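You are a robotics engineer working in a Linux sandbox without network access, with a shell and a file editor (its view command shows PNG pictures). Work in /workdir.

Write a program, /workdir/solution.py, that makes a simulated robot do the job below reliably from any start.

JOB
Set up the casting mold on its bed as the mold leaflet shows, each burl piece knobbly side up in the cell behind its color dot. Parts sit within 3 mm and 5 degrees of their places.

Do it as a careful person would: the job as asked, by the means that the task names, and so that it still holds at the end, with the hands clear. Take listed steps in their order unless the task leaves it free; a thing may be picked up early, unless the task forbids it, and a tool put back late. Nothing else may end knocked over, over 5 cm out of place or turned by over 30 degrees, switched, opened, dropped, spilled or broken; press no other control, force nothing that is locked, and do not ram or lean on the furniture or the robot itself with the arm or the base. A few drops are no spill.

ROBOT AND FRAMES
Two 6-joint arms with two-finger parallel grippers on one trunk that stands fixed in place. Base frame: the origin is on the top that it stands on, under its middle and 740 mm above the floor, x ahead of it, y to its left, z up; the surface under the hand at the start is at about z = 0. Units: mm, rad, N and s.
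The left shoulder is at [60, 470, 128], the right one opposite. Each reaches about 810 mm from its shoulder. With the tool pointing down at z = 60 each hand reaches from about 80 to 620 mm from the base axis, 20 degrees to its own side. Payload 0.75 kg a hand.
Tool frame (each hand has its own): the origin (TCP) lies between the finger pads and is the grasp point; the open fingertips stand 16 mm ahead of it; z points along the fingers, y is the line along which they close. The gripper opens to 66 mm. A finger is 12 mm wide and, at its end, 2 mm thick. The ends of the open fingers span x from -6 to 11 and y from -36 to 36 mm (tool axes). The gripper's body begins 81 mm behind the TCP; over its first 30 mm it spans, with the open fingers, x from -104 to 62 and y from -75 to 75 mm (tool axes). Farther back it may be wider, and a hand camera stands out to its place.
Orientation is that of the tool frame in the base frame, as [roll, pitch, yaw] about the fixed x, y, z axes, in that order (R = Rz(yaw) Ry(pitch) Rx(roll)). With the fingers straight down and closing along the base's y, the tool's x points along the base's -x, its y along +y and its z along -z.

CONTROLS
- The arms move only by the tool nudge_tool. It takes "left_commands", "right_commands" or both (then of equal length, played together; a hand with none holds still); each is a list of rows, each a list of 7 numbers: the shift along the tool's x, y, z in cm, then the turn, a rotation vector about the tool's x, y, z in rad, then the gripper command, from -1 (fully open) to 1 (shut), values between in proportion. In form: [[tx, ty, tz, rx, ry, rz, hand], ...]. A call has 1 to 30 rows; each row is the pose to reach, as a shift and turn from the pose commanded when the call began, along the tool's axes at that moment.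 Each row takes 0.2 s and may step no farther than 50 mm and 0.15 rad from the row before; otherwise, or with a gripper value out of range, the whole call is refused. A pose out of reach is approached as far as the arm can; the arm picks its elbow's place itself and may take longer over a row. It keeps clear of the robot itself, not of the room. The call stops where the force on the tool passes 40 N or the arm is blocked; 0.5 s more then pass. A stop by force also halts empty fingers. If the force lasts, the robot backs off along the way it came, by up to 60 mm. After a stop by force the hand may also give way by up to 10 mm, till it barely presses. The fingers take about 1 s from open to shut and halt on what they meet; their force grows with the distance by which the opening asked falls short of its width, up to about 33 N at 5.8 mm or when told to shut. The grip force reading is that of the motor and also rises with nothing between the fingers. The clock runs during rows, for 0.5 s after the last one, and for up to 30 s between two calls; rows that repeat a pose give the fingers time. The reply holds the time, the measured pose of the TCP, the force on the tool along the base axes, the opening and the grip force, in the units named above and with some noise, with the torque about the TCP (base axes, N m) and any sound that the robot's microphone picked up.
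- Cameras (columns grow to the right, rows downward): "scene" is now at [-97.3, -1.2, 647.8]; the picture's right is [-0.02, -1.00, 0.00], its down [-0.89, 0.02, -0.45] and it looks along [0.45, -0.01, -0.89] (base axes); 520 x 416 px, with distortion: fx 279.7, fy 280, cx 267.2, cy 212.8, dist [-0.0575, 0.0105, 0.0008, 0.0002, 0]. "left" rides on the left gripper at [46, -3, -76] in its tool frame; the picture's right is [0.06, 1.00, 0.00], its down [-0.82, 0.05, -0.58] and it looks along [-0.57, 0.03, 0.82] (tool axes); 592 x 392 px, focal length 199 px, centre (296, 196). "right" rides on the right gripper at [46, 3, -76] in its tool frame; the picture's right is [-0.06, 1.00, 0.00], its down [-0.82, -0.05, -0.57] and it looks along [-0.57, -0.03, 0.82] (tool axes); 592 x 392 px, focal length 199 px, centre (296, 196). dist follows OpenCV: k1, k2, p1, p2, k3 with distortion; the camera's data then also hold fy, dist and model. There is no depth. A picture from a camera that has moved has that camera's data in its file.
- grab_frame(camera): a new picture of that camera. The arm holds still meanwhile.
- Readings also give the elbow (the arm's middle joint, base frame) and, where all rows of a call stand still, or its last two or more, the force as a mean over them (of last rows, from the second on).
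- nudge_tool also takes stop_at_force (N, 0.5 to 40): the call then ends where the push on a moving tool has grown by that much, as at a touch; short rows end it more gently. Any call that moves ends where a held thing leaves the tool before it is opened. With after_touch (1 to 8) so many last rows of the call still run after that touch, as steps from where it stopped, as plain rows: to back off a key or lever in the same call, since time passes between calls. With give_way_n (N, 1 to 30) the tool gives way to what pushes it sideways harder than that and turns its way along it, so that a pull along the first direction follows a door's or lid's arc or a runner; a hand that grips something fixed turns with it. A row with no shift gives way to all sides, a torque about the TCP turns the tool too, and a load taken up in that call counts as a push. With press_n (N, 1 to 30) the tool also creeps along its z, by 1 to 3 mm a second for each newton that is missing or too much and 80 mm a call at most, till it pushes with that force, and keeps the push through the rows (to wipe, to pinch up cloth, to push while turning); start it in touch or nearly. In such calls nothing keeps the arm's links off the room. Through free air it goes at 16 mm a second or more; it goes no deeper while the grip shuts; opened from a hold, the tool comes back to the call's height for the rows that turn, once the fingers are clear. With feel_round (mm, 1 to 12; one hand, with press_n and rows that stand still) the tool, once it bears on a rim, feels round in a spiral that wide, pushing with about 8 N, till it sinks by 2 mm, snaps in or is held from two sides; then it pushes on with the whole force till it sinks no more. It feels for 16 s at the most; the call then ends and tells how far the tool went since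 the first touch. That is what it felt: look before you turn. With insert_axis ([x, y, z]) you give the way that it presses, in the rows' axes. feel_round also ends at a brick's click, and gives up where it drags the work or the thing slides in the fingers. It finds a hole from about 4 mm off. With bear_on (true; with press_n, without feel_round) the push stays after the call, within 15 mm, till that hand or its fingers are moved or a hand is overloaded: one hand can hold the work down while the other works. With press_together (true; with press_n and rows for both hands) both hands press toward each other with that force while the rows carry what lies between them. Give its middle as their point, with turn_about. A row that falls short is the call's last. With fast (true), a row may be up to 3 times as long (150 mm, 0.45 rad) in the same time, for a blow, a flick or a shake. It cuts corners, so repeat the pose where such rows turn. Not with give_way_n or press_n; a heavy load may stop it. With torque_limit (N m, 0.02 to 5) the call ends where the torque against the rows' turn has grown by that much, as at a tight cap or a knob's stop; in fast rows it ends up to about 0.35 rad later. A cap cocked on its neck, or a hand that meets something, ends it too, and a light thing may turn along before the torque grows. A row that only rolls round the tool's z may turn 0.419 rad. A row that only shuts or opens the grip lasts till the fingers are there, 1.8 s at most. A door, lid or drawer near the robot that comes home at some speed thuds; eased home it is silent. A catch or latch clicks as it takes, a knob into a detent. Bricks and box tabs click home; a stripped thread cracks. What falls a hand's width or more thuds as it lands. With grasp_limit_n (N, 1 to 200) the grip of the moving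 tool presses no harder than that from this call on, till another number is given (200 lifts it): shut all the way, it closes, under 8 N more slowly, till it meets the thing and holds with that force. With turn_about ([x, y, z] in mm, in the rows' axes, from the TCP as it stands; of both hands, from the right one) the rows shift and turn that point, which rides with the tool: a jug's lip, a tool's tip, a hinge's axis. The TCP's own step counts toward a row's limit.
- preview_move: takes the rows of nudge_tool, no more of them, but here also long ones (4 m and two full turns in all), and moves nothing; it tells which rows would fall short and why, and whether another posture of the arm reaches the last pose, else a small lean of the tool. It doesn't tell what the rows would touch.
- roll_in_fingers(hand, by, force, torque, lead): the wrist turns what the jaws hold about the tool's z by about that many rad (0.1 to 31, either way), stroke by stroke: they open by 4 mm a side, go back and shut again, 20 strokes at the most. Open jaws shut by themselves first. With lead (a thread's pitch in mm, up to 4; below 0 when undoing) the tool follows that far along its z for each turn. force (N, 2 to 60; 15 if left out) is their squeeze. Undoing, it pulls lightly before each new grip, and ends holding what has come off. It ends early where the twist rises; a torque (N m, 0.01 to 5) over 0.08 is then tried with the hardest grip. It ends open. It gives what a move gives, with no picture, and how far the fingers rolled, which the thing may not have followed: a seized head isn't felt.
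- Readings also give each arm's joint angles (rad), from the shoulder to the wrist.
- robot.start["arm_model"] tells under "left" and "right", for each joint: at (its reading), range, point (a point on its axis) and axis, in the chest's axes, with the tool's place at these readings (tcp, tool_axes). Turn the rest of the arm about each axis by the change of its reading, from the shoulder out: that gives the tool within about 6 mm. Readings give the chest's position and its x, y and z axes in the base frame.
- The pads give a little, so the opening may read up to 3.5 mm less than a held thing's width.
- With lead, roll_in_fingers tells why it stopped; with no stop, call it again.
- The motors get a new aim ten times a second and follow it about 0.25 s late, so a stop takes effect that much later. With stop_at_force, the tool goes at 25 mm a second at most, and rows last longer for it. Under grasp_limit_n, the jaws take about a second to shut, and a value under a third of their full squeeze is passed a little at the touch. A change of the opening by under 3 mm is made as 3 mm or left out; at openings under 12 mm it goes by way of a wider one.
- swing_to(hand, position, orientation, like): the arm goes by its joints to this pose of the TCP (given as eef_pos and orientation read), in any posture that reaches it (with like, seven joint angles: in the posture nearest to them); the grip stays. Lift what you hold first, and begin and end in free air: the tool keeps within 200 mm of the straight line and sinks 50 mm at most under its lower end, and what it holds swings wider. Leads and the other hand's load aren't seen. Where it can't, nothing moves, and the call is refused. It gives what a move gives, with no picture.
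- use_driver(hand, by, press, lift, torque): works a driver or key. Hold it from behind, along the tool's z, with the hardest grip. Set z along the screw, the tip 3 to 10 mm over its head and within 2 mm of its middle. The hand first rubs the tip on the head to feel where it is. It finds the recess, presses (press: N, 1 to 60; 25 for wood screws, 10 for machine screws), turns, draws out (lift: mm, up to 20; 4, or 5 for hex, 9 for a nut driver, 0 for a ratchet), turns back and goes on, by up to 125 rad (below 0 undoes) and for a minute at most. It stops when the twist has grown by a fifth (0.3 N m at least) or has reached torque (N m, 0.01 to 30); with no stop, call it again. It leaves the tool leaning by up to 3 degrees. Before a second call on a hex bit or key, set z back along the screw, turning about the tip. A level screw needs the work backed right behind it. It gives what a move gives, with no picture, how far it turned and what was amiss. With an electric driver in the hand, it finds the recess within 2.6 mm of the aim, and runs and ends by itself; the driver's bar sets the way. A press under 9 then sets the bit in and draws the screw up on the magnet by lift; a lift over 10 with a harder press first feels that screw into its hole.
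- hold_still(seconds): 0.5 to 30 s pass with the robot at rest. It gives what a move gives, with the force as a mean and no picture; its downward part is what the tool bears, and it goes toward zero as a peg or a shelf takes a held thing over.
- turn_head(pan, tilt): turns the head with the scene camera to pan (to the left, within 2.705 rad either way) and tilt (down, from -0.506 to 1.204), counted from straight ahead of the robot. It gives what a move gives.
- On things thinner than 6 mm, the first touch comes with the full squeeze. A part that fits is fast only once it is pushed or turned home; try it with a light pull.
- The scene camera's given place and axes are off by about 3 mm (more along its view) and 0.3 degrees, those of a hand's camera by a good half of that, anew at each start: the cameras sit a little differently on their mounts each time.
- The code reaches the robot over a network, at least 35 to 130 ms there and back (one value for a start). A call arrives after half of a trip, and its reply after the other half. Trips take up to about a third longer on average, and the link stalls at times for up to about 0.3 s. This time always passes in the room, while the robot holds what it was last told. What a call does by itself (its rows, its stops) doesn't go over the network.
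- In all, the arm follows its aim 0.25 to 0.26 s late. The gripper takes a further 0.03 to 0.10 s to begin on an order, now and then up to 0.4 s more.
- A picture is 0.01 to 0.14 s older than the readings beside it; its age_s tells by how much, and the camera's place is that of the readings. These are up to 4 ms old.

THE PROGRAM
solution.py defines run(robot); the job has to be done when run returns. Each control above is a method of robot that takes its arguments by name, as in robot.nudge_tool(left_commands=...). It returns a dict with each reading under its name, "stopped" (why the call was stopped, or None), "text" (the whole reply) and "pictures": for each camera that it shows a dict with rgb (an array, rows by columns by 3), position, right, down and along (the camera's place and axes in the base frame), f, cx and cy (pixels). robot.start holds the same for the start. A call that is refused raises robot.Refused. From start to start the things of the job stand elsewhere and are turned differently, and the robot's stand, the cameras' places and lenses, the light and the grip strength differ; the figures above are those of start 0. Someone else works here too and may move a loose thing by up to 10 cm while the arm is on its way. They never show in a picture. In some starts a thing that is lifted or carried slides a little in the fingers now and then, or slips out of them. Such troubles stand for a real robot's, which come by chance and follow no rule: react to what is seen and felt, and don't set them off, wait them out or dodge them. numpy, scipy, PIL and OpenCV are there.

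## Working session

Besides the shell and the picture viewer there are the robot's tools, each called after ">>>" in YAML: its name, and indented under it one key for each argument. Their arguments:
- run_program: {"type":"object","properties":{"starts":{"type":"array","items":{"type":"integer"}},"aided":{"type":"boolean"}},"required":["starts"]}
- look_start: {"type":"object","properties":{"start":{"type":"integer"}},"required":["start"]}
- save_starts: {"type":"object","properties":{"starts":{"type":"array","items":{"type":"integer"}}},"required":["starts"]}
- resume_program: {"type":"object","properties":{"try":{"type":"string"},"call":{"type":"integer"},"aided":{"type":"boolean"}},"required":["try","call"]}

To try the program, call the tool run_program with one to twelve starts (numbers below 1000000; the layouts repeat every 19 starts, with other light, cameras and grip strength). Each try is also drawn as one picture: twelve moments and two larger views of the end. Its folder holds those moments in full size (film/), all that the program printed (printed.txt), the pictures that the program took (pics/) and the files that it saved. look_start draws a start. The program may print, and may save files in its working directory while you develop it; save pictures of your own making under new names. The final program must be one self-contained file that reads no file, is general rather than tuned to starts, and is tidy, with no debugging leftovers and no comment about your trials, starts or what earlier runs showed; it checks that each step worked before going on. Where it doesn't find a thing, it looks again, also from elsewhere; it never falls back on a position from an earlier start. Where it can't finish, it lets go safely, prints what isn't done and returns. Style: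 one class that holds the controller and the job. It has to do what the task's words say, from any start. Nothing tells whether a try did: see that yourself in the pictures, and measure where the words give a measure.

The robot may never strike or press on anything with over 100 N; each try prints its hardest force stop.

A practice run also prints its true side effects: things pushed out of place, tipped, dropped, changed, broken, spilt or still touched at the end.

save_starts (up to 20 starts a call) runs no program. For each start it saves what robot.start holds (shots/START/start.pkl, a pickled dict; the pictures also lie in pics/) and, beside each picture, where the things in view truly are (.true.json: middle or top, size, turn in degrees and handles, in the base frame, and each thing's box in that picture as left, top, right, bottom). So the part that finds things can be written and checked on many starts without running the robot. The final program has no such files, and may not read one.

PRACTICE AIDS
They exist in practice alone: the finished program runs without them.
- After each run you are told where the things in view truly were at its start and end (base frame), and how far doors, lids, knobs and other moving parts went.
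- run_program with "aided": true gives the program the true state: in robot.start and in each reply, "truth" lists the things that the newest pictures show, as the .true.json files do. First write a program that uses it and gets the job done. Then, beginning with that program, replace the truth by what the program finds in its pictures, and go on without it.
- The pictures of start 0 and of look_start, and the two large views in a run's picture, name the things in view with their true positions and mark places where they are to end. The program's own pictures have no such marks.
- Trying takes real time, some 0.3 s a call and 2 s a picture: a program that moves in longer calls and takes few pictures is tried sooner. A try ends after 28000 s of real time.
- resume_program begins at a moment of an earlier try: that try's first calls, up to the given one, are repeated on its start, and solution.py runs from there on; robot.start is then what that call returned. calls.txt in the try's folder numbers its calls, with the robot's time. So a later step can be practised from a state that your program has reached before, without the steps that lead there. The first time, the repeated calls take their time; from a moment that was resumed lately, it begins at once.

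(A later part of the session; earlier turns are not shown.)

```bash
cd /workdir && cat src/b_arm.py && sed -n 1,520p src/c_job.py
```

```text
# ------------------------------------------------------------------ arms

UPPER_ARM, ELBOW_OFFSET, FOREARM, HAND_LENGTH = 300, 59.5, 300, 199.8
JOINT_LOW, JOINT_HIGH = (-3, -1.75, .1, -2.2, .3, -2.95), (3, 1.17, 2.9, 2.2, 2.15, 2.95)
FRICTION_LAG = np.array([1.8, 10, 5.5, 2, 2, 2]) * 1e-3
DOWN = turn(y=PI)
FINGERTIP, FULL_GAP, TRAVEL_HEIGHT = 16, 66, 92
CAMERA_MOUNT = {'left': shift(46.4, -2.8, -76) @ turn(-.4901, -.4618, 1.4598),
                'right': shift(46.4, 2.8, -76) @ turn(-.4691, -.4980, 1.5744)}

# Errors of an arm: joint offsets, two sags, its base, its camera's mount, and a local remainder.
ARM_SIGMAS = np.r_[[.03] * 6, [.008] * 2, [3] * 3, [.003] * 3, [.5] * 3, [.002] * 3,
                   [.5] * 3, [.002] * 3]
LOCAL = slice(20, 26)


def tool_pose(shoulder, angles):
    waist, lift, elbow, roll, bend, spin = angles
    return (pose(shoulder) @ turn(z=waist) @ turn(y=lift) @ shift(ELBOW_OFFSET, 0, UPPER_ARM)
            @ turn(y=elbow) @ shift(z=FOREARM) @ turn(z=roll) @ turn(y=bend) @ turn(z=spin)
            @ shift(z=HAND_LENGTH))


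def wrist_of(shoulder, tool):
    return tool[:3, 3] - HAND_LENGTH * tool[:3, 2] - shoulder


def joint_angles(shoulder, tool):
    wrist = wrist_of(shoulder, tool)
    upper, skew = np.hypot(UPPER_ARM, ELBOW_OFFSET), np.arctan2(ELBOW_OFFSET, UPPER_ARM)
    cosine = (wrist @ wrist - upper ** 2 - FOREARM ** 2) / (2 * upper * FOREARM)
    fold = np.arccos(np.clip(cosine, -1, .97))  # an elbow that gets straight may flip over
    waist = np.arctan2(wrist[1], wrist[0])
    lift = (np.arctan2(np.hypot(*wrist[:2]), wrist[2]) - skew
            - np.arctan2(FOREARM * np.sin(fold), upper + FOREARM * np.cos(fold)))
    rest = (turn(z=waist) @ turn(y=lift + fold + skew))[:3, :3].T @ tool[:3, :3]
    return np.array([waist, lift, fold + skew, np.arctan2(rest[1, 2], rest[0, 2]),
                     np.arccos(np.clip(rest[2, 2], -1, 1)), np.arctan2(rest[2, 1], -rest[2, 0])])


def true_tool(arm, reading, errors=None):
    """Where the tool is when it reads like this."""
    errors = arm.errors if errors is None else errors
    angles = joint_angles(arm.shoulder, reading)
    plain = tool_pose(arm.shoulder, angles)
    sag = np.hypot(*wrist_of(arm.shoulder, reading)[:2]) / 500, np.sin(angles[1] + angles[2])
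    angles += errors[:6]
    angles[1:3] += errors[6:8] * sag
    return (motion(errors[8:14], (300, 0, 0)) @ tool_pose(arm.shoulder, angles)
            @ inverse(plain) @ reading @ motion(errors[LOCAL]))


def true_camera(arm, reading, errors=None):
    errors = arm.errors if errors is None else errors
    return true_tool(arm, reading, errors) @ CAMERA_MOUNT[arm.name] @ motion(errors[14:20])


def reading_for(arm, tool):
    """What the arm has to read for its tool to be at this pose."""
    reading = tool
    for _ in range(4):
        reading = reading @ inverse(true_tool(arm, reading)) @ tool
    return reading


def hand_points(gap):
    """Points on the fingers and the gripper's body, in the tool's frame."""
    points = [(x, y, z) for x in np.linspace(-104, 62, 7) for y in np.linspace(-75, 75, 6)
              for z in (-81, -125)]
    points += [(x, y, -68) for x in (35, 60) for y in (-20, 20)]
    for back in (0, 5, 10, 16, 24, 34, 46, 60, 75):
        width, thickness = 5 + .28 * back, 2 + .45 * back
        points += [(x, side * (gap / 2 + y), FINGERTIP - back) for side in (1, -1)
                   for x in (-width, 0, width) for y in (0, thickness)]
    return np.array(points)


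def tip_height(tool):
    return carry(tool, (0, 0, FINGERTIP))[2]


def distances(points, body):
    """From each point to the body; negative inside it."""
    local = carry(inverse(body.pose), points)[:, None]
    outside = np.maximum(body.shape.boxes[..., 0] - local, local - body.shape.boxes[..., 1])
    return (np.linalg.norm(np.maximum(outside, 0), axis=2) + np.minimum(outside.max(2), 0)).min(1)


def raised(frame, height):
    return shift(z=height) @ frame


# ------------------------------------------------------------------ the job

STAGES = ('wall', 'divider', 'burl', 'yoke')
LEAN = .17  # by how much a part is leant as it enters its seat
CELL_REACH = 13  # how deep the fingers may go between the walls, which yield a little
CELL_OPENING = 3.2  # and by how much they open there
CENTRED, TOLERANCE = 1.7, 3  # how near to its place a burl piece is set, and has to be
TOUCH, PRESS = 2.5, 7  # the pushes (N) that tell a touch and that bring a part home
MOST_SPLAY = 3.5  # by how much the walls' tops may part
HOME = {'wall': 1.6, 'divider': 4, 'yoke': 2.1}  # how high a part may read when it is home
MOST_TILT = .3  # how far the hand follows the tilt of a fallen part
SHOVE = 60  # how far a part is pushed that the fingers cannot get round
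PATIENCE = 24  # after so many troubles the job is given up

# How far below its top a standing part is gripped, and at which places along it, the best first.
GRIPS = {'wall': (26, (0, -38, 38, -68, 68)), 'divider': (21, (5,)), 'burl': (11, (0,)),
         'yoke': (13, (12, -14, 38, -38))}
GRIP_LEANS = np.radians((0, 10, 20, 30, 42, -12, -24, -38))


def alike(shape, frame):
    """The poses of an upright shape that look the same as this one."""
    return [frame] if shape is WALL else [frame, frame @ turn(z=PI)]


def place_in(seat, part):
    """The seat's pose, turned the way that the part is."""
    return min(alike(part.shape, seat.pose), key=lambda goal: np.abs(goal - part.pose).sum())


def filled(seats):
    return [seat for seat in seats if seat.part]


def slides_at(seat, goal):
    """The seat's ways to slide in, along the x and y of a part at this pose."""
    return (seat.slides @ goal[:3, :2]).round()


def leaning(shape, slide):
    """The turn that dips the edge of a part that leads as it slides this way."""
    return turn(-LEAN * slide[1], 2 * slide[0] / shape.size[0])


class Trouble(Exception):
    """A step did not work."""


SETBACKS = Trouble, ValueError, cv2.error  # the last two come of pictures that make no sense


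class MoldSetter:
    """The controller of both arms, and the job that they do."""

    def __init__(self, robot):
        self.robot = robot
        self.arms = [self.make_arm(name) for name in HANDS]
        self.note(robot.start)
        self.bed = None
        self.seats = []
        self.parts = [Record(shape=shape, pose=None, guesses=[], eye=None, seat=None)
                      for shape in (WALL, WALL, *[DIVIDER] * 4, *BURLS.values(), YOKE, YOKE)]
        self.leaflets = []
        self.scene = None
        self.decoys = []
        self.failed_picks = []
        self.spilt = False  # whether a missing part may have fallen into the mold
        self.troubles = 0

    # -------------------------------------------------------------- moving

    def make_arm(self, name):
        start = self.robot.start
        reading = self.read_pose(start, name)
        shoulder = np.add(start['arm_model'][name]['point'][1], start['chest position'])
        return Record(name=name, shoulder=shoulder, command=reading, reading=reading,
                      errors=np.zeros(len(ARM_SIGMAS)), spread=np.diag(ARM_SIGMAS ** 2),
                      last_look=reading, lag=np.array([0, -.012, -.005, 0, 0, 0]),
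                      heading=np.zeros(6), grip=-1.0, held=None, hold=None, width=0,
                      drags=[2], parked=False, learnt=False)

    @staticmethod
    def read_pose(reply, name):
        rotation = Rotation.from_euler('xyz', reply[name + '_orientation']).as_matrix()
        return pose(reply[name + '_eef_pos'], rotation)

    def note(self, reply):
        for arm in self.arms:
            arm.reading = self.read_pose(reply, arm.name)
            arm.tool = true_tool(arm, arm.reading)
            arm.gap = reply[arm.name + '_finger_gap']
            arm.push = reply[arm.name + '_wrist_force'][2]
            if arm.held:
                arm.held.pose = arm.tool @ arm.hold

    def play(self, arm, commands):
        """Send the tool's command through these poses."""
        path = [arm.command]
        for command in commands:
            start, step = path[-1], offset(command, path[-1])
            count = int(max(np.linalg.norm(step[:3]) / 48, np.linalg.norm(step[3:]) / .145)) + 1
            path += [motion(step * (k + 1) / count, start[:3, 3]) @ start for k in range(count)]
        steps = [offset(inverse(arm.command) @ command, np.eye(4)) for command in path[1:31]]
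        rows = [[*(step[:3] / 10).tolist(), *step[3:].tolist(), arm.grip] for step in steps]
        try:
            reply = self.robot.nudge_tool(**{arm.name + '_commands': rows})
        except self.robot.Refused as refusal:
            raise Trouble(f'a move was refused: {refusal}')
        arm.command = arm.command @ motion(steps[-1])
        self.note(reply)
        if reply['stopped']:
            arm.command, arm.heading = arm.reading, np.zeros(6)
            raise Trouble(f'the {arm.name} arm stopped: {reply["stopped"]}')
        if 'out of reach' in reply['text']:
            arm.command = tool_pose(arm.shoulder, joint_angles(arm.shoulder, arm.reading) + arm.lag)
        if arm.held and arm.gap < arm.width - 4:
            raise Trouble(f'the {arm.held.shape.kind} has slipped out')
        if path[31:]:
            self.play(arm, path[31:])

    @staticmethod
    def path(arm, start, goal, stride):
        """Poses along a straight line, with the wrist turning as its joints allow."""
        first, last = (joint_angles(arm.shoulder, end) for end in (start, goal))
        way = goal[:3, 3] - start[:3, 3]
        count = int(max(np.linalg.norm(way) / stride, np.abs(last - first).max() / .12)) + 1
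        return [pose(start[:3, 3] + share * way,
                     tool_pose(arm.shoulder, first + share * (last - first))[:3, :3])
                for share in np.arange(1, count + 1) / count]

    def go(self, arm, goal, stride=30):
        """Move the tool through free air, allowing for the joints' sag and friction."""
        commands, previous = [], joint_angles(arm.shoulder, arm.reading)
        for waypoint in self.path(arm, arm.reading, reading_for(arm, goal), stride):
            angles = joint_angles(arm.shoulder, waypoint)
            moving = np.abs(angles - previous) > .12 * FRICTION_LAG + 3e-4
            arm.heading = np.where(moving, np.sign(angles - previous), arm.heading)
            commands.append(tool_pose(arm.shoulder, angles + arm.lag + FRICTION_LAG * arm.heading))
            previous = angles
        arm.parked = False
        self.play(arm, commands)
        behind = joint_angles(arm.shoulder, arm.command) - joint_angles(arm.shoulder, arm.reading)
        arm.lag = np.clip(behind - FRICTION_LAG * arm.heading, -.07, .07)

    def creep(self, arm, *twists, pivot=(0, 0, 0)):
        """Add small twists to the command, one after the other, gently."""
        now, commands = joint_angles(arm.shoulder, arm.reading), []
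        angles = joint_angles(arm.shoulder, arm.command)
        for twist in twists:
            goal = reading_for(arm, motion(twist, pivot) @ arm.tool)
            change = joint_angles(arm.shoulder, goal) - now
            count = 3 + int(np.abs(change).max() / .02)
            commands += [tool_pose(arm.shoulder, angles + change * (k + 1) / count)
                         for k in range(count)]
            angles = angles + change
        self.play(arm, commands + commands[-1:] * 2)

    def reach(self, arm, goal, within=1.5, tries=5, stride=30):
        """Go to a pose in free air and correct till the tool is there."""
        for _ in range(tries):
            self.go(arm, goal, stride)
            miss = offset(goal, arm.tool)
            if np.linalg.norm(miss * (1, 1, .6, 100, 100, 100)) < within:
                return
        if np.linalg.norm(miss[:3]) > within + 4:
            raise Trouble(f'the {arm.name} arm does not get to its goal')

    @staticmethod
    def outline(arm):
        """Points on the hand and on what it holds, in the tool's frame."""
        held = [carry(arm.hold, arm.held.shape.corners)] if arm.held else []
        return np.vstack([hand_points(arm.gap), *held])

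    def lowest(self, arm, tool):
        return carry(tool, self.outline(arm))[:, 2].min()

    def rise(self, arm):
        """Straight up, till everything on the table is passed over."""
        missing = TRAVEL_HEIGHT - self.lowest(arm, arm.tool)
        if missing > 12:
            self.go(arm, raised(arm.tool, missing), stride=12)

    def cross(self, arm, goal):
        """Up and across to a pose, or to over it, by a way that keeps off the leaflets."""
        self.rise(arm)
        goal = raised(goal, max(TRAVEL_HEIGHT - self.lowest(arm, goal), 0))
        points = self.outline(arm)
        enough = min(30, *(self.room(carry(end, points)) - 3 for end in (arm.tool, goal)))
        direct = self.path(arm, arm.tool, goal, 20)
        routes = [[goal]] + [[shift(x) @ direct[int(share * len(direct))], goal]
                             for x in (-40, 40, -80, 80, -120, -160) for share in (.5, .25, .75)]

        def room_along(route):
            return min(enough, *(self.room(carry(tool, points))
                                 for start, end in zip([arm.tool] + route, route)
                                 for tool in self.path(arm, start, end, 20)))
        if room_along(routes[0]) < enough:
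            routes = [max(routes, key=room_along)]
        for waypoint in routes[0]:
            self.go(arm, waypoint)

    def travel(self, arm, goal, within=3):
        """Up, across and down to a pose, with the other arm out of the way."""
        for other in self.arms:
            if other is not arm and not other.held:
                self.park(other)
        across = offset(goal, arm.tool)
        if np.hypot(*across[:2]) > 12 or np.linalg.norm(across[3:]) > .2:
            self.cross(arm, goal)
        self.reach(arm, goal, within, stride=15)

    def park(self, arm):
        if not arm.parked:
            self.cross(arm, shift(240, 500 * np.sign(arm.shoulder[1]), 170) @ DOWN)
            arm.parked = True

    def set_gap(self, arm, gap):
        grip = float(np.clip(1 - gap / (FULL_GAP / 2), -1, 1))
        if abs(grip - arm.grip) > .01:
            arm.grip = grip
            self.play(arm, [arm.command] * 2)

    # -------------------------------------------------------------- seeing

    def bodies(self):
        return [self.bed] + [part for part in self.parts if part.pose is not None]

    def floor_at(self, spots):
        """The height of what a thing would stand on at these spots."""
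        local = np.abs(carry(inverse(self.bed.pose), spots) - BED.middle)
        return np.where((local[:, :2] < BED.size[:2] / 2).all(1), BED_TOP, 0)

    def on_bed(self, shape, frame):
        """Whether any of a shape at this pose is over the bed."""
        return self.floor_at(carry(frame, shape.points)).any()

    def seat_near(self, part):
        """The seat that a part is in or nearly in, or None."""
        near = (seat for seat in self.seats if seat.shape is part.shape and not seat.part
                and np.linalg.norm(offset(part.pose, seat.pose)[:3]) < 8)
        return part.seat or next(near, None)

    def scene_view(self, pan=0):
        self.robot.turn_head(pan=pan, tilt=1.05)
        return make_view(self.robot.grab_frame(camera='scene')['pictures']['scene'])

    def survey(self):
        """Find the bed, the leaflets and the loose parts with the scene camera.

        It sees little of what is in the mold, so parts that are at their seats keep their poses.
        """
        for arm in self.arms:
            self.park(arm)
        self.scene = self.scene_view()
        wood = cv2.erode(hue_map(self.scene, WOOD), np.ones((7, 7)))
        self.scene.wood = cv2.dilate(wood, np.ones((9, 9)))
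        self.leaflets = find_leaflets(self.scene)[1]
        for pan in (0, .3, -.3):
            found = find_bed(self.scene_view(pan) if pan else self.scene)
            if found or self.bed:
                break
        else:
            raise Trouble('the bed is not in sight')
        if not self.bed or found and mismatch(found.pose, self.bed.pose) > 14:
            self.set_bed(found)
        for part in self.parts:
            if part.pose is not None and not self.seat_near(part):
                part.pose = None
        self.spot_missing(self.scene, least=.3)

    def set_bed(self, bed):
        """Begin anew with the bed where it is now; what is seated on it has moved along."""
        seats = self.make_seats(bed)
        for old, new in zip(self.seats, seats):
            if old.part:
                old.part.pose = bed.pose @ inverse(self.bed.pose) @ old.part.pose
                new.part, old.part.seat = old.part, new
        self.bed, self.seats = bed, seats
        for arm in self.arms:
            arm.learnt = False

    def spot_missing(self, view, least):
        """Look for the parts whose places are not known, in what nothing else explains."""
        pixels = np.indices(view.clear.shape)[::-1].reshape(2, -1).T
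        beyond = self.leaflet_room(at_height(view, pixels, 0)).reshape(view.clear.shape) < 4
        taken = find_leaflets(view)[0] | beyond | (view.clear < .5)
        for x, y, radius, _ in BED.dots:
            (dot,), (depth,) = project(view, carry(self.bed.pose, [(x, y, BED_TOP)]))
            cv2.circle(taken, np.int32(dot.clip(-5e3, 5e3).round()).tolist(),
                       int(radius * view.focal[0] / max(depth, 50)), 1, -1)
        for part in self.missing():
            paint = paint_map(view, part.shape.colour) * (1 - taken)
            for body in self.decoys + self.bodies():
                if (body.shape.colour == part.shape.colour).all():
                    paint *= 1 - cv2.dilate(silhouette(view, body), np.ones((3, 3)))
            self.spot(part, view, paint, least)

    def spot(self, part, view, paint, least):
        """Find a loose part roughly by its top, with a guess for each way that it may rest there.

        A find counts if at least this share of the part's edges is in the picture.
        """
        shape = part.shape
        wood = cv2.blur(hue_map(view, WOOD), (17, 17)) * (shape is DIVIDER)
        prior = spread((5, 5, .01, 1e-4, 1e-4, 4 / shape.size[0]))

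        def floor(spots):
            on_holder = sample(wood, project(view, spots * (1, 1, 0))[0][None])[0] > .2
            return np.maximum(self.floor_at(spots), HOLDER_FLOOR * on_holder)

        def matches(among):
            found = [search_top(view, paint, among, shape, rest, floor)
                     for rest in (UPRIGHT, LYING, ON_END)[:2 + (shape.kind == 'burl')]]
            return sorted(found, key=lambda match: -match.score - .15 * stands(match.pose))
        for _ in range(3):
            seeds = seeds_in(view, paint)
            best = matches(seeds)[0] if len(seeds) else None
            if not best or best.score < (.33 if shape is WALL else .2):
                return
            spots = at_height(view, seeds, 30)
            near = np.linalg.norm(spots - spots[best.seed], axis=1) < 25
            fits = [self.fit_part(view, part, match.pose, prior) for match in matches(seeds[near])]
            if max(fit.share for fit in fits) > least:
                part.pose, part.guesses = fits[0].pose, [fit.pose for fit in fits]
                part.eye = view.camera[:3, 3]
                return
            paint = paint * (1 - silhouette(view, Record(shape=shape, pose=best.pose)))

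    @staticmethod
    def make_seats(bed):
        """The parts' places in the leaflet's order, each with its depth and its ways to slide in.

        Walls slide outward, which leaves the dividers the most room.
        """
        def seat(name, shape, x, y, z, yaw, depth, slides=((1, 0), (-1, 0))):
            return Record(name=name, shape=shape, part=None, miss=0, depth=depth,
                          slides=slides @ bed.pose[:3, :2].T,
                          pose=bed.pose @ shift(x, y, z) @ turn(z=yaw))
        top = GROOVE_FLOOR + WALL_HEIGHT
        notch = GROOVE_FLOOR + NOTCH_FLOOR
        walls = [seat(f'{name} wall', WALL, 0, side * WALL_Y, GROOVE_FLOOR, yaw,
                      BED_TOP - GROOVE_FLOOR, [(1, side)])
                 for name, side, yaw in (('near', -1, 0), ('far', 1, PI))]
        dividers = [seat(f'divider {k + 1}', DIVIDER, x, 0, BED_TOP, PI / 2, top - BED_TOP)
                    for k, x in enumerate(SLOT_X)]
        burls = [seat(f'{dye} burl piece', BURLS[dye], x, 0, BED_TOP, PI / 2, top - BED_TOP,
                      [(0, 0)]) for x, _, _, dye in bed.shape.dots]
        yokes = [seat(f'{name} yoke', YOKE, x, 0, notch - YOKE_LEG, PI / 2, top - notch)
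                 for name, x in (('left', -NOTCH_X), ('right', NOTCH_X))]
        return walls + dividers + burls + yokes

    def look(self, arm):
        """Take a picture with a hand's camera, and calibrate the arm on the mold in it."""
        view = make_view(self.robot.grab_frame(camera=arm.name)['pictures'][arm.name])
        mask_fingers(view, arm.gap)
        kept = np.exp(-mismatch(arm.reading, arm.last_look) / 150 - .02)
        arm.last_look = arm.reading
        arm.errors[LOCAL] *= kept
        arm.spread[LOCAL] *= kept
        arm.spread[:, LOCAL] *= kept
        arm.spread[LOCAL, LOCAL] += np.diag(ARM_SIGMAS[LOCAL] ** 2) * (1 - kept ** 2)
        self.place_camera(arm, view)
        view.agreement = self.calibrate(arm, view)
        return view

    @staticmethod
    def place_camera(arm, view):
        view.camera = true_camera(arm, arm.reading)
        arm.tool = true_tool(arm, arm.reading)
        if arm.held:
            arm.held.pose = arm.tool @ arm.hold

    def calibrate(self, arm, view):
        """Update the arm's errors from the bed and the seated parts, as a Kalman filter does."""
        nudges = np.diag(ARM_SIGMAS * .01)
        gain = np.array([offset(true_camera(arm, arm.reading, arm.errors + nudge), view.camera)
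                         for nudge in nudges]).T / np.diag(nudges)
        prior = gain @ arm.spread @ gain.T
        fixed = [self.bed] + [part for part in self.parts
                              if part.seat and part.shape.kind in ('wall', 'divider')]
        fit = align(view, fixed, self.bodies(), view.camera[:3, 3], prior, noise=1)
        if fit.matched < 50 or fit.share < .5:
            return 0
        blend = arm.spread @ gain.T @ np.linalg.inv(prior)
        arm.errors = arm.errors - blend @ fit.twist
        arm.spread = arm.spread - blend @ (prior - fit.spread) @ blend.T
        self.place_camera(arm, view)
        return fit.share

    def fit_part(self, view, part, guess, prior, pivot=None, blind=False):
        """The pose near the guess at which the part fits the picture best."""
        trial = Record(shape=part.shape, pose=guess)
        if part.shape.kind == 'burl':
            view = stencil(view, part.shape)
        pivot = carry(guess, part.shape.middle) if pivot is None else pivot
        others = [body for body in self.bodies() if body is not part]
        fit = align(view, [trial], [trial] + others, pivot, prior, blind=blind)
        fit.pose = motion(fit.twist, pivot) @ guess
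        return fit

    def fit_twice(self, view, part, guess, priors, lowest=-np.inf, **options):
        """Fit with a tight prior and with a wide one, which counts only if it is clearly better."""
        tight, wide = (self.fit_part(view, part, guess, prior, **options) for prior in priors)
        better = wide.matched > 1.08 * tight.matched + 3 and wide.share > tight.share + .04
        return wide if better and wide.pose[2, 3] > lowest else tight

    def measure_held(self, arm, view):
        """Update the held part's pose in the tool. It can slide down and swing between the pads."""
        part = arm.held
        view = Record(**{**vars(view), 'clear': np.ones_like(view.clear)})
        level = np.cross(arm.tool[:3, 1], (0, 0, 1))
        level /= np.linalg.norm(level)
        pads = pose(rotation=np.c_[level, arm.tool[:3, 1], np.cross(level, arm.tool[:3, 1])])
        swing = .006 if part.shape.kind == 'burl' else .06
        priors = (spread((.5, .2, .4, .002, .006, .003), pads),
                  spread((1.5, .2, 5, .002, swing, .003), pads))
        fit = self.fit_twice(view, part, part.pose, priors, pivot=arm.tool[:3, 3],
                             blind=part.shape.kind in ('divider', 'yoke'))
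        if fit.share > .3:
            part.pose, arm.hold = fit.pose, inverse(arm.tool) @ fit.pose
        return fit.share > .3

    def suppositions(self, part):
        """Ever wilder sets of poses that a loose part may have, each with the sigmas to fit by."""
        shape, guesses = part.shape, part.guesses or [part.pose]
        level = []
        for guess in guesses:
            rolls = (0,) if shape is DIVIDER else range(4) if abs(guess[2, 0]) > .7 else (0, 2)
            level += [guess @ about_middle(shape, turn(x=roll * PI / 2) @ turn(z=yaw))
                      for roll in rolls for yaw in ((0, PI) if shape is WALL else (0,))]
        yaw = 7 / shape.size[0]
        yield level, (6, 6, .2, .003, .003, yaw)
        sightline = part.eye - part.pose[:3, 3]
        lifts = [pose(sightline * height / sightline[2])
                 for height in ((0, 12, 28, 40) if self.on_bed(shape, part.pose) else (0, 12))]
        yield [lift @ guess for guess in level for lift in lifts], (7, 7, 5, .1, .1, yaw)
        yield ([lift @ guess @ about_middle(shape, turn(x=roll)) for guess in guesses
                for lift in lifts[::2] for roll in (-1, -.5, .5, 1)], (9, 9, 7, .15, .15, yaw))

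    def identify(self, view, part):
        """Measure how a loose part rests, starting from its guesses. True if it is seen."""
        def merit(fit):
            return fit.cover * (1 - .1 * (fit.pose[2, 2] < -.7)) - fit.extent / 2
        best = None
        good, poor = (.65, .4) if part.shape.kind == 'burl' else (.8, .5)
        for guesses, sigmas in self.suppositions(part):
            fits = [self.fit_part(view, part, guess, spread(sigmas)) for guess in guesses]
            fit = max(fits, key=merit)
            if best is None or merit(fit) > max(merit(best), 0) + .1 * best.cover + 4:
                best = fit
            if best.share > good and best.matched > 60:
                break
        if best.share < poor or best.matched < 15:
            return False
        part.pose, part.guesses = best.pose, []
        if (part.shape is DIVIDER and part.pose[2, 2] < 0
                or part.shape.kind == 'burl' and is_reversed(view, part, self.bodies())):
            part.pose = part.pose @ about_middle(part.shape, turn(x=PI))
        return True

    # -------------------------------------------------------------- planning

    @staticmethod
    def grasps(shape, rest, shared, higher=0):
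        """Ways to hold a resting part from above: the tool's pose in its frame, the width, a cost.

        A shared grasp leaves room for the other hand.
        """
        depth, places = GRIPS[shape.kind]
        placed = resting(shape, rest)
        ends = carry(placed, shape.boxes[0].T if shape is YOKE else shape.corners)
        size = np.ptp(ends, axis=0)
        height = ends[:, 2].max() - min(depth - higher, size[2] - 2.5)
        tips = inverse(placed) @ shift(*ends.mean(0)[:2], height)
        grasps = []
        for quarter in range(4):
            length, width = np.roll(size[:2], quarter)
            if width > (50 if shared else 60):
                continue
            aside = min(.28 * length, 26)
            for lean, place in product(GRIP_LEANS, (aside, -aside) if shared else places):
                tool = (tips @ turn(z=quarter * PI / 2) @ shift(x=-place) @ turn(y=-lean)
                        @ DOWN @ shift(z=-FINGERTIP))
                cost = ((12 if lean < 0 else 5) * abs(lean) + 200 * max(abs(lean) - .53, 0)
                        + (0 if shared else abs(place - places[0]) ** 3 / 8000))
                grasps.append(Record(tool=tool, width=width, opening=min(width + 24, FULL_GAP),
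                                     cost=cost, shared=shared))
        return grasps

    def grasps_for(self, part):
        """The grasps for a part as it rests.

        One that lies flat is to be handed over. A yoke on the walls is taken above the dividers.
        """
        rest = rest_of(part.pose)
        flat = rest is not UPRIGHT and tilt_of(part.pose) < MOST_TILT
        on_walls = part.shape is YOKE and middle_of(part)[2] > NOTCH_FLOOR
        return self.grasps(part.shape, rest, shared=flat, higher=5 * on_walls)

    @staticmethod
    def grasping(part, grasp):
        """The tool's pose for a grasp, clear of the table and following a tilt only so far."""
        tool = part.pose @ grasp.tool
        axis = np.cross(part.pose[:3, :3] @ rest_of(part.pose)[2, :3], (0, 0, 1))
        righting = axis * max(tilt_of(part.pose) - MOST_TILT, 0) / (np.linalg.norm(axis) + 1e-9)
        tool = motion(np.r_[0, 0, 0, righting], carry(tool, (0, 0, FINGERTIP / 2))) @ tool
        return raised(tool, max(.5 - carry(tool, hand_points(grasp.opening))[:, 2].min(), 0))

    def strain(self, arm, tool):
        """The cost of working at this pose and of hovering over it."""
        cost = 0
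        for each in (tool, raised(tool, 75)):
            angles = joint_angles(arm.shoulder, each)
            stretch = np.linalg.norm(wrist_of(arm.shoulder, each))
            if stretch > 588 or (angles < JOINT_LOW).any() or (angles > JOINT_HIGH).any():
                return np.inf
            cost += max(stretch - 500, 0) ** 2 / 800 + max(280 - stretch, 0) ** 2 / 400
        return cost
```

```bash
cd /workdir && sed -n 520,900p src/c_job.py
```

```text
        return cost

    def leaflet_room(self, points):
        """For each point, how far it is before or beside the leaflets, which lean back."""
        least = np.full(len(points), np.inf)
        for first, last in self.leaflets:
            length = np.linalg.norm(last - first)
            along = (last - first) / length
            ahead = np.array([-along[1], along[0]]) * np.sign(-along[1])
            before = .33 * points[:, 2] - (points[:, :2] - first) @ ahead
            beside = np.abs((points[:, :2] - (first + last) / 2) @ along) - length / 2
            least = np.minimum(least, np.maximum(before, beside))
        return least

    def room(self, points):
        """How near these points come to the camera's pole, the arms' feet and the leaflets."""
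        least = np.minimum(np.hypot(points[:, 0], points[:, 1]) - 35, self.leaflet_room(points))
        for arm in self.arms:
            apart = np.linalg.norm((points - arm.shoulder)[:, :2], axis=1)
            least = np.minimum(least, apart - np.maximum(105 - points[:, 2] / 4, 70))
        return least.min()

    def crowding(self, tool, gap, part):
        """The cost of how near the hand comes to other things at this pose."""
        points = carry(tool, hand_points(gap))
        low = points[points[:, 2] < max(90, points[:, 2].min() + 1)]
        near = min([distances(low, body).min() for body in self.bodies() if body is not part
                    and np.linalg.norm(body.pose[:3, 3] - tool[:3, 3]) < 230] + [low[:, 2].min()])
        room = self.room(points)
        if near < 0 or room < 0:
            return np.inf
        spots = project(self.scene, low * (1, 1, 0) + (0, 0, HOLDER_TOP / 2))[0]
        on_holder = (sample(self.scene.wood, spots[None])[0] * (low[:, 2] < HOLDER_TOP)).max()
        cramped = max(35 - room, 0) ** 2 / 30 + 10 * max(8 - room, 0)
        return 60 / (near + 2) + cramped + 60 * on_holder

    def effort(self, arm, tool, gap, part):
        return self.strain(arm, tool) + self.crowding(tool, gap, part)

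    def costs(self, part, tools, gaps):
        """For each arm, the cost of working on the part at each of these poses and openings."""
        costs = np.array([[self.strain(arm, tool) for tool in tools] for arm in self.arms])
        for k in np.flatnonzero(np.isfinite(costs).any(0)):
            costs[:, k] += self.crowding(tools[k], gaps[k], part)
        return costs

    def pick_costs(self, part, grasps, frame):
        """A trouble may have come from the grasp, so after troubles others get their chance."""
        dice = np.random.default_rng(self.troubles)
        chance = dice.uniform(0, min(2 * self.troubles, 12), len(grasps))
        tools = [self.grasping(Record(pose=frame), grasp) for grasp in grasps]
        own = [grasp.cost + np.linalg.norm((tool - frame @ grasp.tool)[:3], axis=0) @ (0, 50, 0, 5)
               for grasp, tool in zip(grasps, tools)]
        return chance + own + self.costs(part, tools, [grasp.opening for grasp in grasps])

    def put_costs(self, part, grasps, frame):
        tools = [frame @ grasp.tool for grasp in grasps]
        return self.costs(part, tools, [grasp.width for grasp in grasps])

    def seat_costs(self, part, grasps, seat, goal):
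        costs = self.put_costs(part, grasps, raised(goal, 12 * (seat.shape.kind == 'burl')))
        entries = [goal @ leaning(seat.shape, slide) for slide in slides_at(seat, goal)]
        entering = [[min(self.strain(arm, entry @ grasp.tool) for entry in entries)
                     for grasp in grasps] for arm in self.arms]
        return costs + np.minimum(entering, 100) / 3

    def cheapest(self, plans, grasps):
        """The best of plans that are given as costs, part, seat and goal, with arm and grasp."""
        costs, part, seat, goal = min(plans, key=lambda plan: plan[0].min())
        hand, index = np.unravel_index(costs.argmin(), costs.shape)
        return Record(arm=self.arms[hand], grasp=grasps[index], part=part, seat=seat, goal=goal,
                      cost=costs.min())

    def plan(self, parts, seats):
        """The cheapest way to bring one of these parts to one of these seats, or nearer to it.

        A plan without a goal only lifts the part, to right it or to put it aside.
        """
        standing = [part for part in parts if stands(part.pose)]
        if not (standing and seats):
            part = parts[self.troubles % len(parts)]
            grasps = self.grasps_for(part)
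            costs = self.pick_costs(part, grasps, part.pose)
            return self.cheapest([(costs, part, None, None)], grasps)
        grasps = self.grasps(seats[0].shape, UPRIGHT, shared=False)
        picks = [(self.pick_costs(part, grasps, part.pose), part) for part in standing]
        handiest_pick, handiest = min(picks, key=lambda item: item[0].min())
        puts = [(self.seat_costs(handiest, grasps, seat, goal), seat, goal)
                for seat in seats for goal in alike(seat.shape, seat.pose)]
        plans = [(pick + put, part, seat, goal) for pick, part in picks for put, seat, goal in puts]
        if min(costs.min() for costs, *_ in plans) > 70:
            best_put = np.min([put for put, *_ in puts], axis=0)
            for spot in self.free_spots(handiest, UPRIGHT, 24):
                costs = handiest_pick + self.put_costs(handiest, grasps, spot)
                if np.isfinite(costs.min()):
                    onward = (self.pick_costs(handiest, grasps, spot) + best_put).min()
                    plans.append((costs + onward + 10, handiest, None, spot))
        return self.cheapest(plans, grasps)

    def footprint(self, part, frame):
        """Points under and round a part at this pose, and the share of bare mat there."""
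        rest = rest_of(frame)
        half = extent(part.shape, rest) / 2 + 14
        patch = [(x, y, 0) for x in np.linspace(-half[0], half[0], 13)
                 for y in np.linspace(-half[1], half[1], 7)]
        points = carry(frame @ pose(part.shape.middle) @ inverse(rest), patch) * (1, 1, 0)
        colours = sample(self.scene.image, project(self.scene, points)[0][None])[0]
        return points, np.mean(np.linalg.norm(hue(colours) - hue(MAT), axis=1) < .2)

    def free_spots(self, part, rest, count):
        """Poses for the resting part on bare mat, first those that both arms reach best."""
        others = [body for body in self.bodies() if body is not part]
        dice = np.random.default_rng(self.troubles)
        draws = dice.uniform((90, -350, 0), (480, 350, 2 * PI), (2000, 3))
        spots = []
        for x, y, yaw in sorted(draws, key=lambda draw: np.hypot(draw[0] - 60, 470 + abs(draw[1]))):
            spot = shift(x, y) @ turn(z=yaw) @ resting(part.shape, rest)
            points, bare = self.footprint(part, spot)
            if (bare > .93 and self.room(points) > 35
                    and all(distances(points + (0, 0, 5), body).min() > 0 for body in others)):
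                spots.append(spot)
            if len(spots) == count:
                break
        return spots

    def meeting(self, giver, taker):
        """The best pose of the held part for a hand-over, and the grasp of the hand that takes it.

        The hands meet in a V, and the taking one comes from what is to be the part's top.
        """
        part, side = giver.held, np.sign(giver.shoulder[1])
        giving = inverse(giver.hold)
        choices = [(np.inf, None, None)]
        rest = UPRIGHT if abs(giving[2, 2]) < .7 else LYING
        for grasp in self.grasps(part.shape, rest, shared=True):
            hands = ((giver, giving, hand_points(giver.gap)),
                     (taker, grasp.tool, hand_points(FULL_GAP)))
            apart = cdist(*(carry(tool, points) for _, tool, points in hands)).min()
            if apart < 8:
                continue
            axes = Rotation.align_vectors([(0, -side, -1), (0, side, -1)],
                                          [giving[:3, 2], grasp.tool[:3, 2]])[0].as_matrix()
            for x, y, yaw in product((190, 250, 310), (-170, 0, 170), (-.5, 0, .5)):
                frame = shift(x, y, 150) @ turn(z=yaw) @ pose(-axes @ part.shape.middle, axes)
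                cost = 200 / apart + grasp.cost + 4 * abs(yaw) + 5 * self.on_bed(part.shape, frame)
                for arm, tool, _ in hands:
                    cost += self.effort(arm, frame @ tool, FULL_GAP, part)
                choices.append((cost, frame, grasp))
        _, frame, grasp = min(choices, key=lambda choice: choice[0])
        if grasp is None:
            raise Trouble(f'there is no way to hand the {part.shape.kind} over')
        return frame, grasp

    # -------------------------------------------------------------- handling

    def viewpoint(self, arm, x, y, z, yaw, lean):
        """A pose over the bed, on the arm's side of it, drawn back till the arm has room."""
        side = np.sign(arm.shoulder[1])
        tool = (pose(self.bed.pose[:3, 3] + (x, side * y, z)) @ turn(z=side * np.radians(yaw))
                @ turn(y=-np.radians(lean)) @ DOWN)
        for _ in range(40):
            if self.room(carry(tool, hand_points(FULL_GAP))) < 35 and tool[0, 3] > 150:
                tool = shift(x=-6) @ tool
            elif np.linalg.norm(wrist_of(arm.shoulder, tool)) > 555:
                tool = shift(y=6 * side) @ tool
        return tool

    def learn_arm(self, arm):
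        """Calibrate an arm on views of the bed from several poses."""
        views = [(-30, 120, 200, 0, 0), (0, 110, 130, -70, 15), (-50, 40, 130, 0, 0),
                 (-30, 70, 150, 50, 0), (-60, 20, 170, 0, 15)]
        self.set_gap(arm, FULL_GAP)
        for first in range(3):
            arm.errors, arm.spread = np.zeros(len(ARM_SIGMAS)), np.diag(ARM_SIGMAS ** 2)
            shares = []
            for spot in np.roll(views, first, axis=0):
                self.travel(arm, self.viewpoint(arm, *spot), within=15)
                shares.append(self.look(arm).agreement)
            if sorted(shares)[1] > .55:
                arm.learnt = True
                return
        raise Trouble(f'the {arm.name} camera does not see the bed')

    def look_from(self, arm, goal, within):
        self.travel(arm, goal, within)
        self.set_gap(arm, FULL_GAP)
        return self.look(arm)

    def search(self):
        """Look for missing parts from elsewhere: with the hands, and with the head turned.

        What is not seen anywhere may be hidden in the mold.
        """
        def views():
            for aside in (0, 200, 330):
                for arm in self.arms:
                    spot = self.viewpoint(arm, -20, aside, 170 + aside / 8, 0, 0)
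                    yield self.look_from(arm, spot, 15)
                    self.park(arm)
                    if not aside:
                        yield self.scene_view(.45 * np.sign(arm.shoulder[1]))
        for view in views():
            self.spot_missing(view, least=.55)
            if not self.missing():
                return
        decoys, self.decoys = self.decoys, []
        suspected = self.spilt
        self.spilt = all(self.on_bed(decoy.shape, decoy.pose) for decoy in decoys)
        if not (suspected and self.spilt and self.take_apart()):
            raise Trouble(f'a {self.missing()[0].shape.kind} is not in sight')

    def lose(self, part, why):
        """Forget where a part is, and pass over that place when it is next looked for."""
        self.decoys.append(Record(shape=part.shape, pose=part.pose))
        part.pose = None
        raise Trouble(why)

    def inspect(self, plan):
        """Hover over the plan's part and measure it, from two places if need be. Gives the arm."""
        arm, part = plan.arm, plan.part
        hover = raised(self.grasping(part, plan.grasp), 55)
        if not np.isfinite(plan.cost):
            arm = min(self.arms, key=lambda arm: np.linalg.norm(arm.shoulder - part.pose[:3, 3]))
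            x, y, _ = part.pose[:3, 3] - self.bed.pose[:3, 3]
            hover = self.viewpoint(arm, x - 30, y * np.sign(arm.shoulder[1]), 110, 0, 0)
        if not (self.identify(self.look_from(arm, hover, 5), part)
                or self.identify(self.look_from(arm, self.beside(arm, hover), 5), part)):
            self.lose(part, f'the {part.shape.kind} is not where it was seen')
        return arm

    def beside(self, arm, tool):
        """A pose a little higher and to the roomier side, for a slanting view."""
        def ease(side):
            return min(self.room(carry(side, hand_points(FULL_GAP))), 40) - self.strain(arm, side)
        return max((raised(tool @ shift(y=y), 15) for y in (-40, 40)), key=ease)

    def take(self, arm, part, grasp):
        """Lower the fingers round the part, shut them and lift it. Gives the grasp as made."""
        before = self.grasping(part, grasp)
        above = top_of(part.shape, part.pose) - tip_height(before) + 10
        found = self.identify(self.look_from(arm, raised(before, above + 8), 3), part)
        if not stands(part.pose):
            grasp = min(self.grasps_for(part),
                        key=lambda each: mismatch(self.grasping(part, each), before))
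        goal = self.grasping(part, grasp)
        if not found or np.linalg.norm(offset(goal, before)[3:]) > .3:
            raise Trouble(f'the {part.shape.kind} is not as it was seen')
        self.set_gap(arm, grasp.opening)
        self.reach(arm, raised(goal, above + 4), within=2.5)
        if not self.descend(arm, np.eye(4), goal, 0, stride=4):
            if offset(arm.tool, goal)[2] > (above - 10) / 2:
                raise Trouble(f'the fingers met something at the {part.shape.kind}')
            self.creep(arm, (0, 0, self.load(arm) / 3, 0, 0, 0))
        self.grip(arm, part, part.pose, grasp)
        if self.on_bed(part.shape, part.pose):
            self.withdraw(arm, GROOVE_FLOOR + WALL_HEIGHT)
        self.go(arm, raised(arm.tool, 14), stride=4)
        self.rise(arm)
        return grasp

    def grip(self, arm, part, frame, grasp):
        """Shut the fingers on the part at this pose. A tilted part may wedge at any width."""
        self.set_gap(arm, 0)
        if abs(arm.gap + 1 - grasp.width) > 4 and (arm.gap < 5 or tilt_of(frame) < MOST_TILT):
            raise Trouble(f'the fingers missed the {part.shape.kind}')
        # The pads centre and square the part; it keeps its place in their plane.
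        planned = inverse(grasp.tool)
        slip = offset(inverse(arm.tool) @ frame, planned) * (1, 0, 1, 0, 1, 0)
        arm.held, arm.hold, arm.width = part, motion(slip, planned[:3, 3]) @ planned, arm.gap

    def shove(self, part):
        """Push a part along its length to a better place, with shut fingers. False without room."""
        rest = rest_of(part.pose)
        grasps = self.grasps(part.shape, rest, shared=True)
        length, _, height = extent(part.shape, rest)
        along = (part.pose @ inverse(rest))[:3, 0]
        tips = middle_of(part) + (0, 0, max(height / 2 - 10, 2.5 - height / 2))
        choices = []
        for way in (0, PI):
            heading = turn(z=np.arctan2(along[1], along[0]) + way)
            landing = pose(SHOVE * heading[:3, 0]) @ part.pose
            bare = self.footprint(part, landing)[1]
            gain = 100 * bare - self.pick_costs(part, grasps, landing).min()
            for arm, facing in product(self.arms, (0, PI)):
                ends = [pose(tips) @ heading @ shift(x - length / 2) @ turn(z=facing) @ DOWN
                        @ shift(z=-FINGERTIP) for x in (-16, SHOVE - 6)]
                cost = sum(self.effort(arm, tool, 0, part) for tool in ends)
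                choices.append((cost - gain, arm, *ends))
        cost, arm, start, end = min(choices, key=lambda choice: choice[0])
        if not np.isfinite(cost):
            return False
        self.travel(arm, raised(start, 30))
        self.set_gap(arm, 0)
        if not self.descend(arm, np.eye(4), start, 0, stride=3):
            raise Trouble(f'the fingers met something at the {part.shape.kind}')
        for waypoint in self.path(arm, start, end, 12):
            self.go(arm, waypoint, stride=4)
        place = middle_of(part)
        self.survey()
        for other in self.bodies():
            if other.shape is part.shape and np.linalg.norm(middle_of(other) - place) < 12:
                self.lose(other, f'the {part.shape.kind} does not slide')
        return True

    def back_off(self, arm, gap):
        """Open the fingers and draw them back along their length."""
        arm.held = None
        self.set_gap(arm, gap)
        self.go(arm, arm.tool @ shift(z=-50), stride=6)

    def hand_over(self, giver):
        """Pass a fallen part to the other hand, which then holds it a quarter turn more upright."""
        part = giver.held
        taker, = (arm for arm in self.arms if arm is not giver)
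        frame, grasp = self.meeting(giver, taker)
        self.travel(giver, frame @ inverse(giver.hold), within=6)
        frame = part.pose
        for back, doubt in ((70, 1), (45, .5)):
            view = self.look_from(taker, frame @ grasp.tool @ shift(z=-back), 4)
            fit = self.fit_part(view, part, frame, spread(doubt * np.repeat([5, .05], 3)))
            if fit.share < .35:
                raise Trouble(f'the {part.shape.kind} is not seen in the other hand')
            frame = fit.pose
        self.reach(taker, frame @ grasp.tool @ shift(z=-35), within=3)
        self.reach(taker, frame @ grasp.tool, within=3, tries=2, stride=6)
        self.grip(taker, part, frame, grasp)
        self.back_off(giver, FULL_GAP)
        return taker

    def put_aside(self, arm):
        """Set the held part on a free spot, in the way that it rests best under the hand."""
        part = arm.held
        spots = self.free_spots(part, rest_of(DOWN @ arm.hold), 80)
        costs = [self.strain(arm, spot @ inverse(arm.hold)) + rank / 8
                 + self.crowding(raised(spot, 4) @ inverse(arm.hold), arm.gap + 14, part)
                 for rank, spot in enumerate(spots)]
        if not np.isfinite(costs).any():
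            raise Trouble(f'there is no free spot for the {part.shape.kind}')
        self.stand_down(arm, spots[np.argmin(costs)])

    def set_down_here(self, arm):
        """As a last resort, lower what is held till it bears on whatever is under it."""
        if arm.held:
            self.descend(arm, np.eye(4), raised(arm.tool, -self.lowest(arm, arm.tool)), 0, stride=4)
            self.let_go(arm, 14)

    def let_go(self, arm, margin):
        """Stop pushing, so that the hand will not spring; open a little and draw it straight up."""
        track = arm.tool
        if self.load(arm) >= TOUCH:
            arm.heading = np.zeros(6)
            self.go(arm, track)
        arm.held = None
        self.set_gap(arm, min(arm.gap + margin, FULL_GAP))
        self.go(arm, raised(track, 18), stride=4)
        self.go(arm, raised(track, 45), stride=8)

    def steer(self, arm, hold, goal, sink):
        """One step of a frame that rides on the tool: sideways toward the goal, and down."""
        now = arm.tool @ hold
        error = offset(goal, now)
        step = .7 * error * (np.abs(error) > (.3, .3, 0, .008, .008, .003))
        step[2] = -sink
        self.creep(arm, step, pivot=now[:3, 3])

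    @staticmethod
    def load(arm):
        """How much harder the arm pushes down than it takes to sink through free air."""
        return arm.push - np.median(arm.drags[-7:])

    def descend(self, arm, hold, goal, height, stride=2):
        """Steer a frame on the tool down to a height over the goal. False if it meets something."""
        for _ in range(50):
            left = offset(arm.tool @ hold, goal)[2] - height
            if left < .6:
                return True
            if self.load(arm) > PRESS:
                break
            before = arm.tool[2, 3]
            self.steer(arm, hold, goal, min(left, stride))
            if before - arm.tool[2, 3] > .6 * stride:
```

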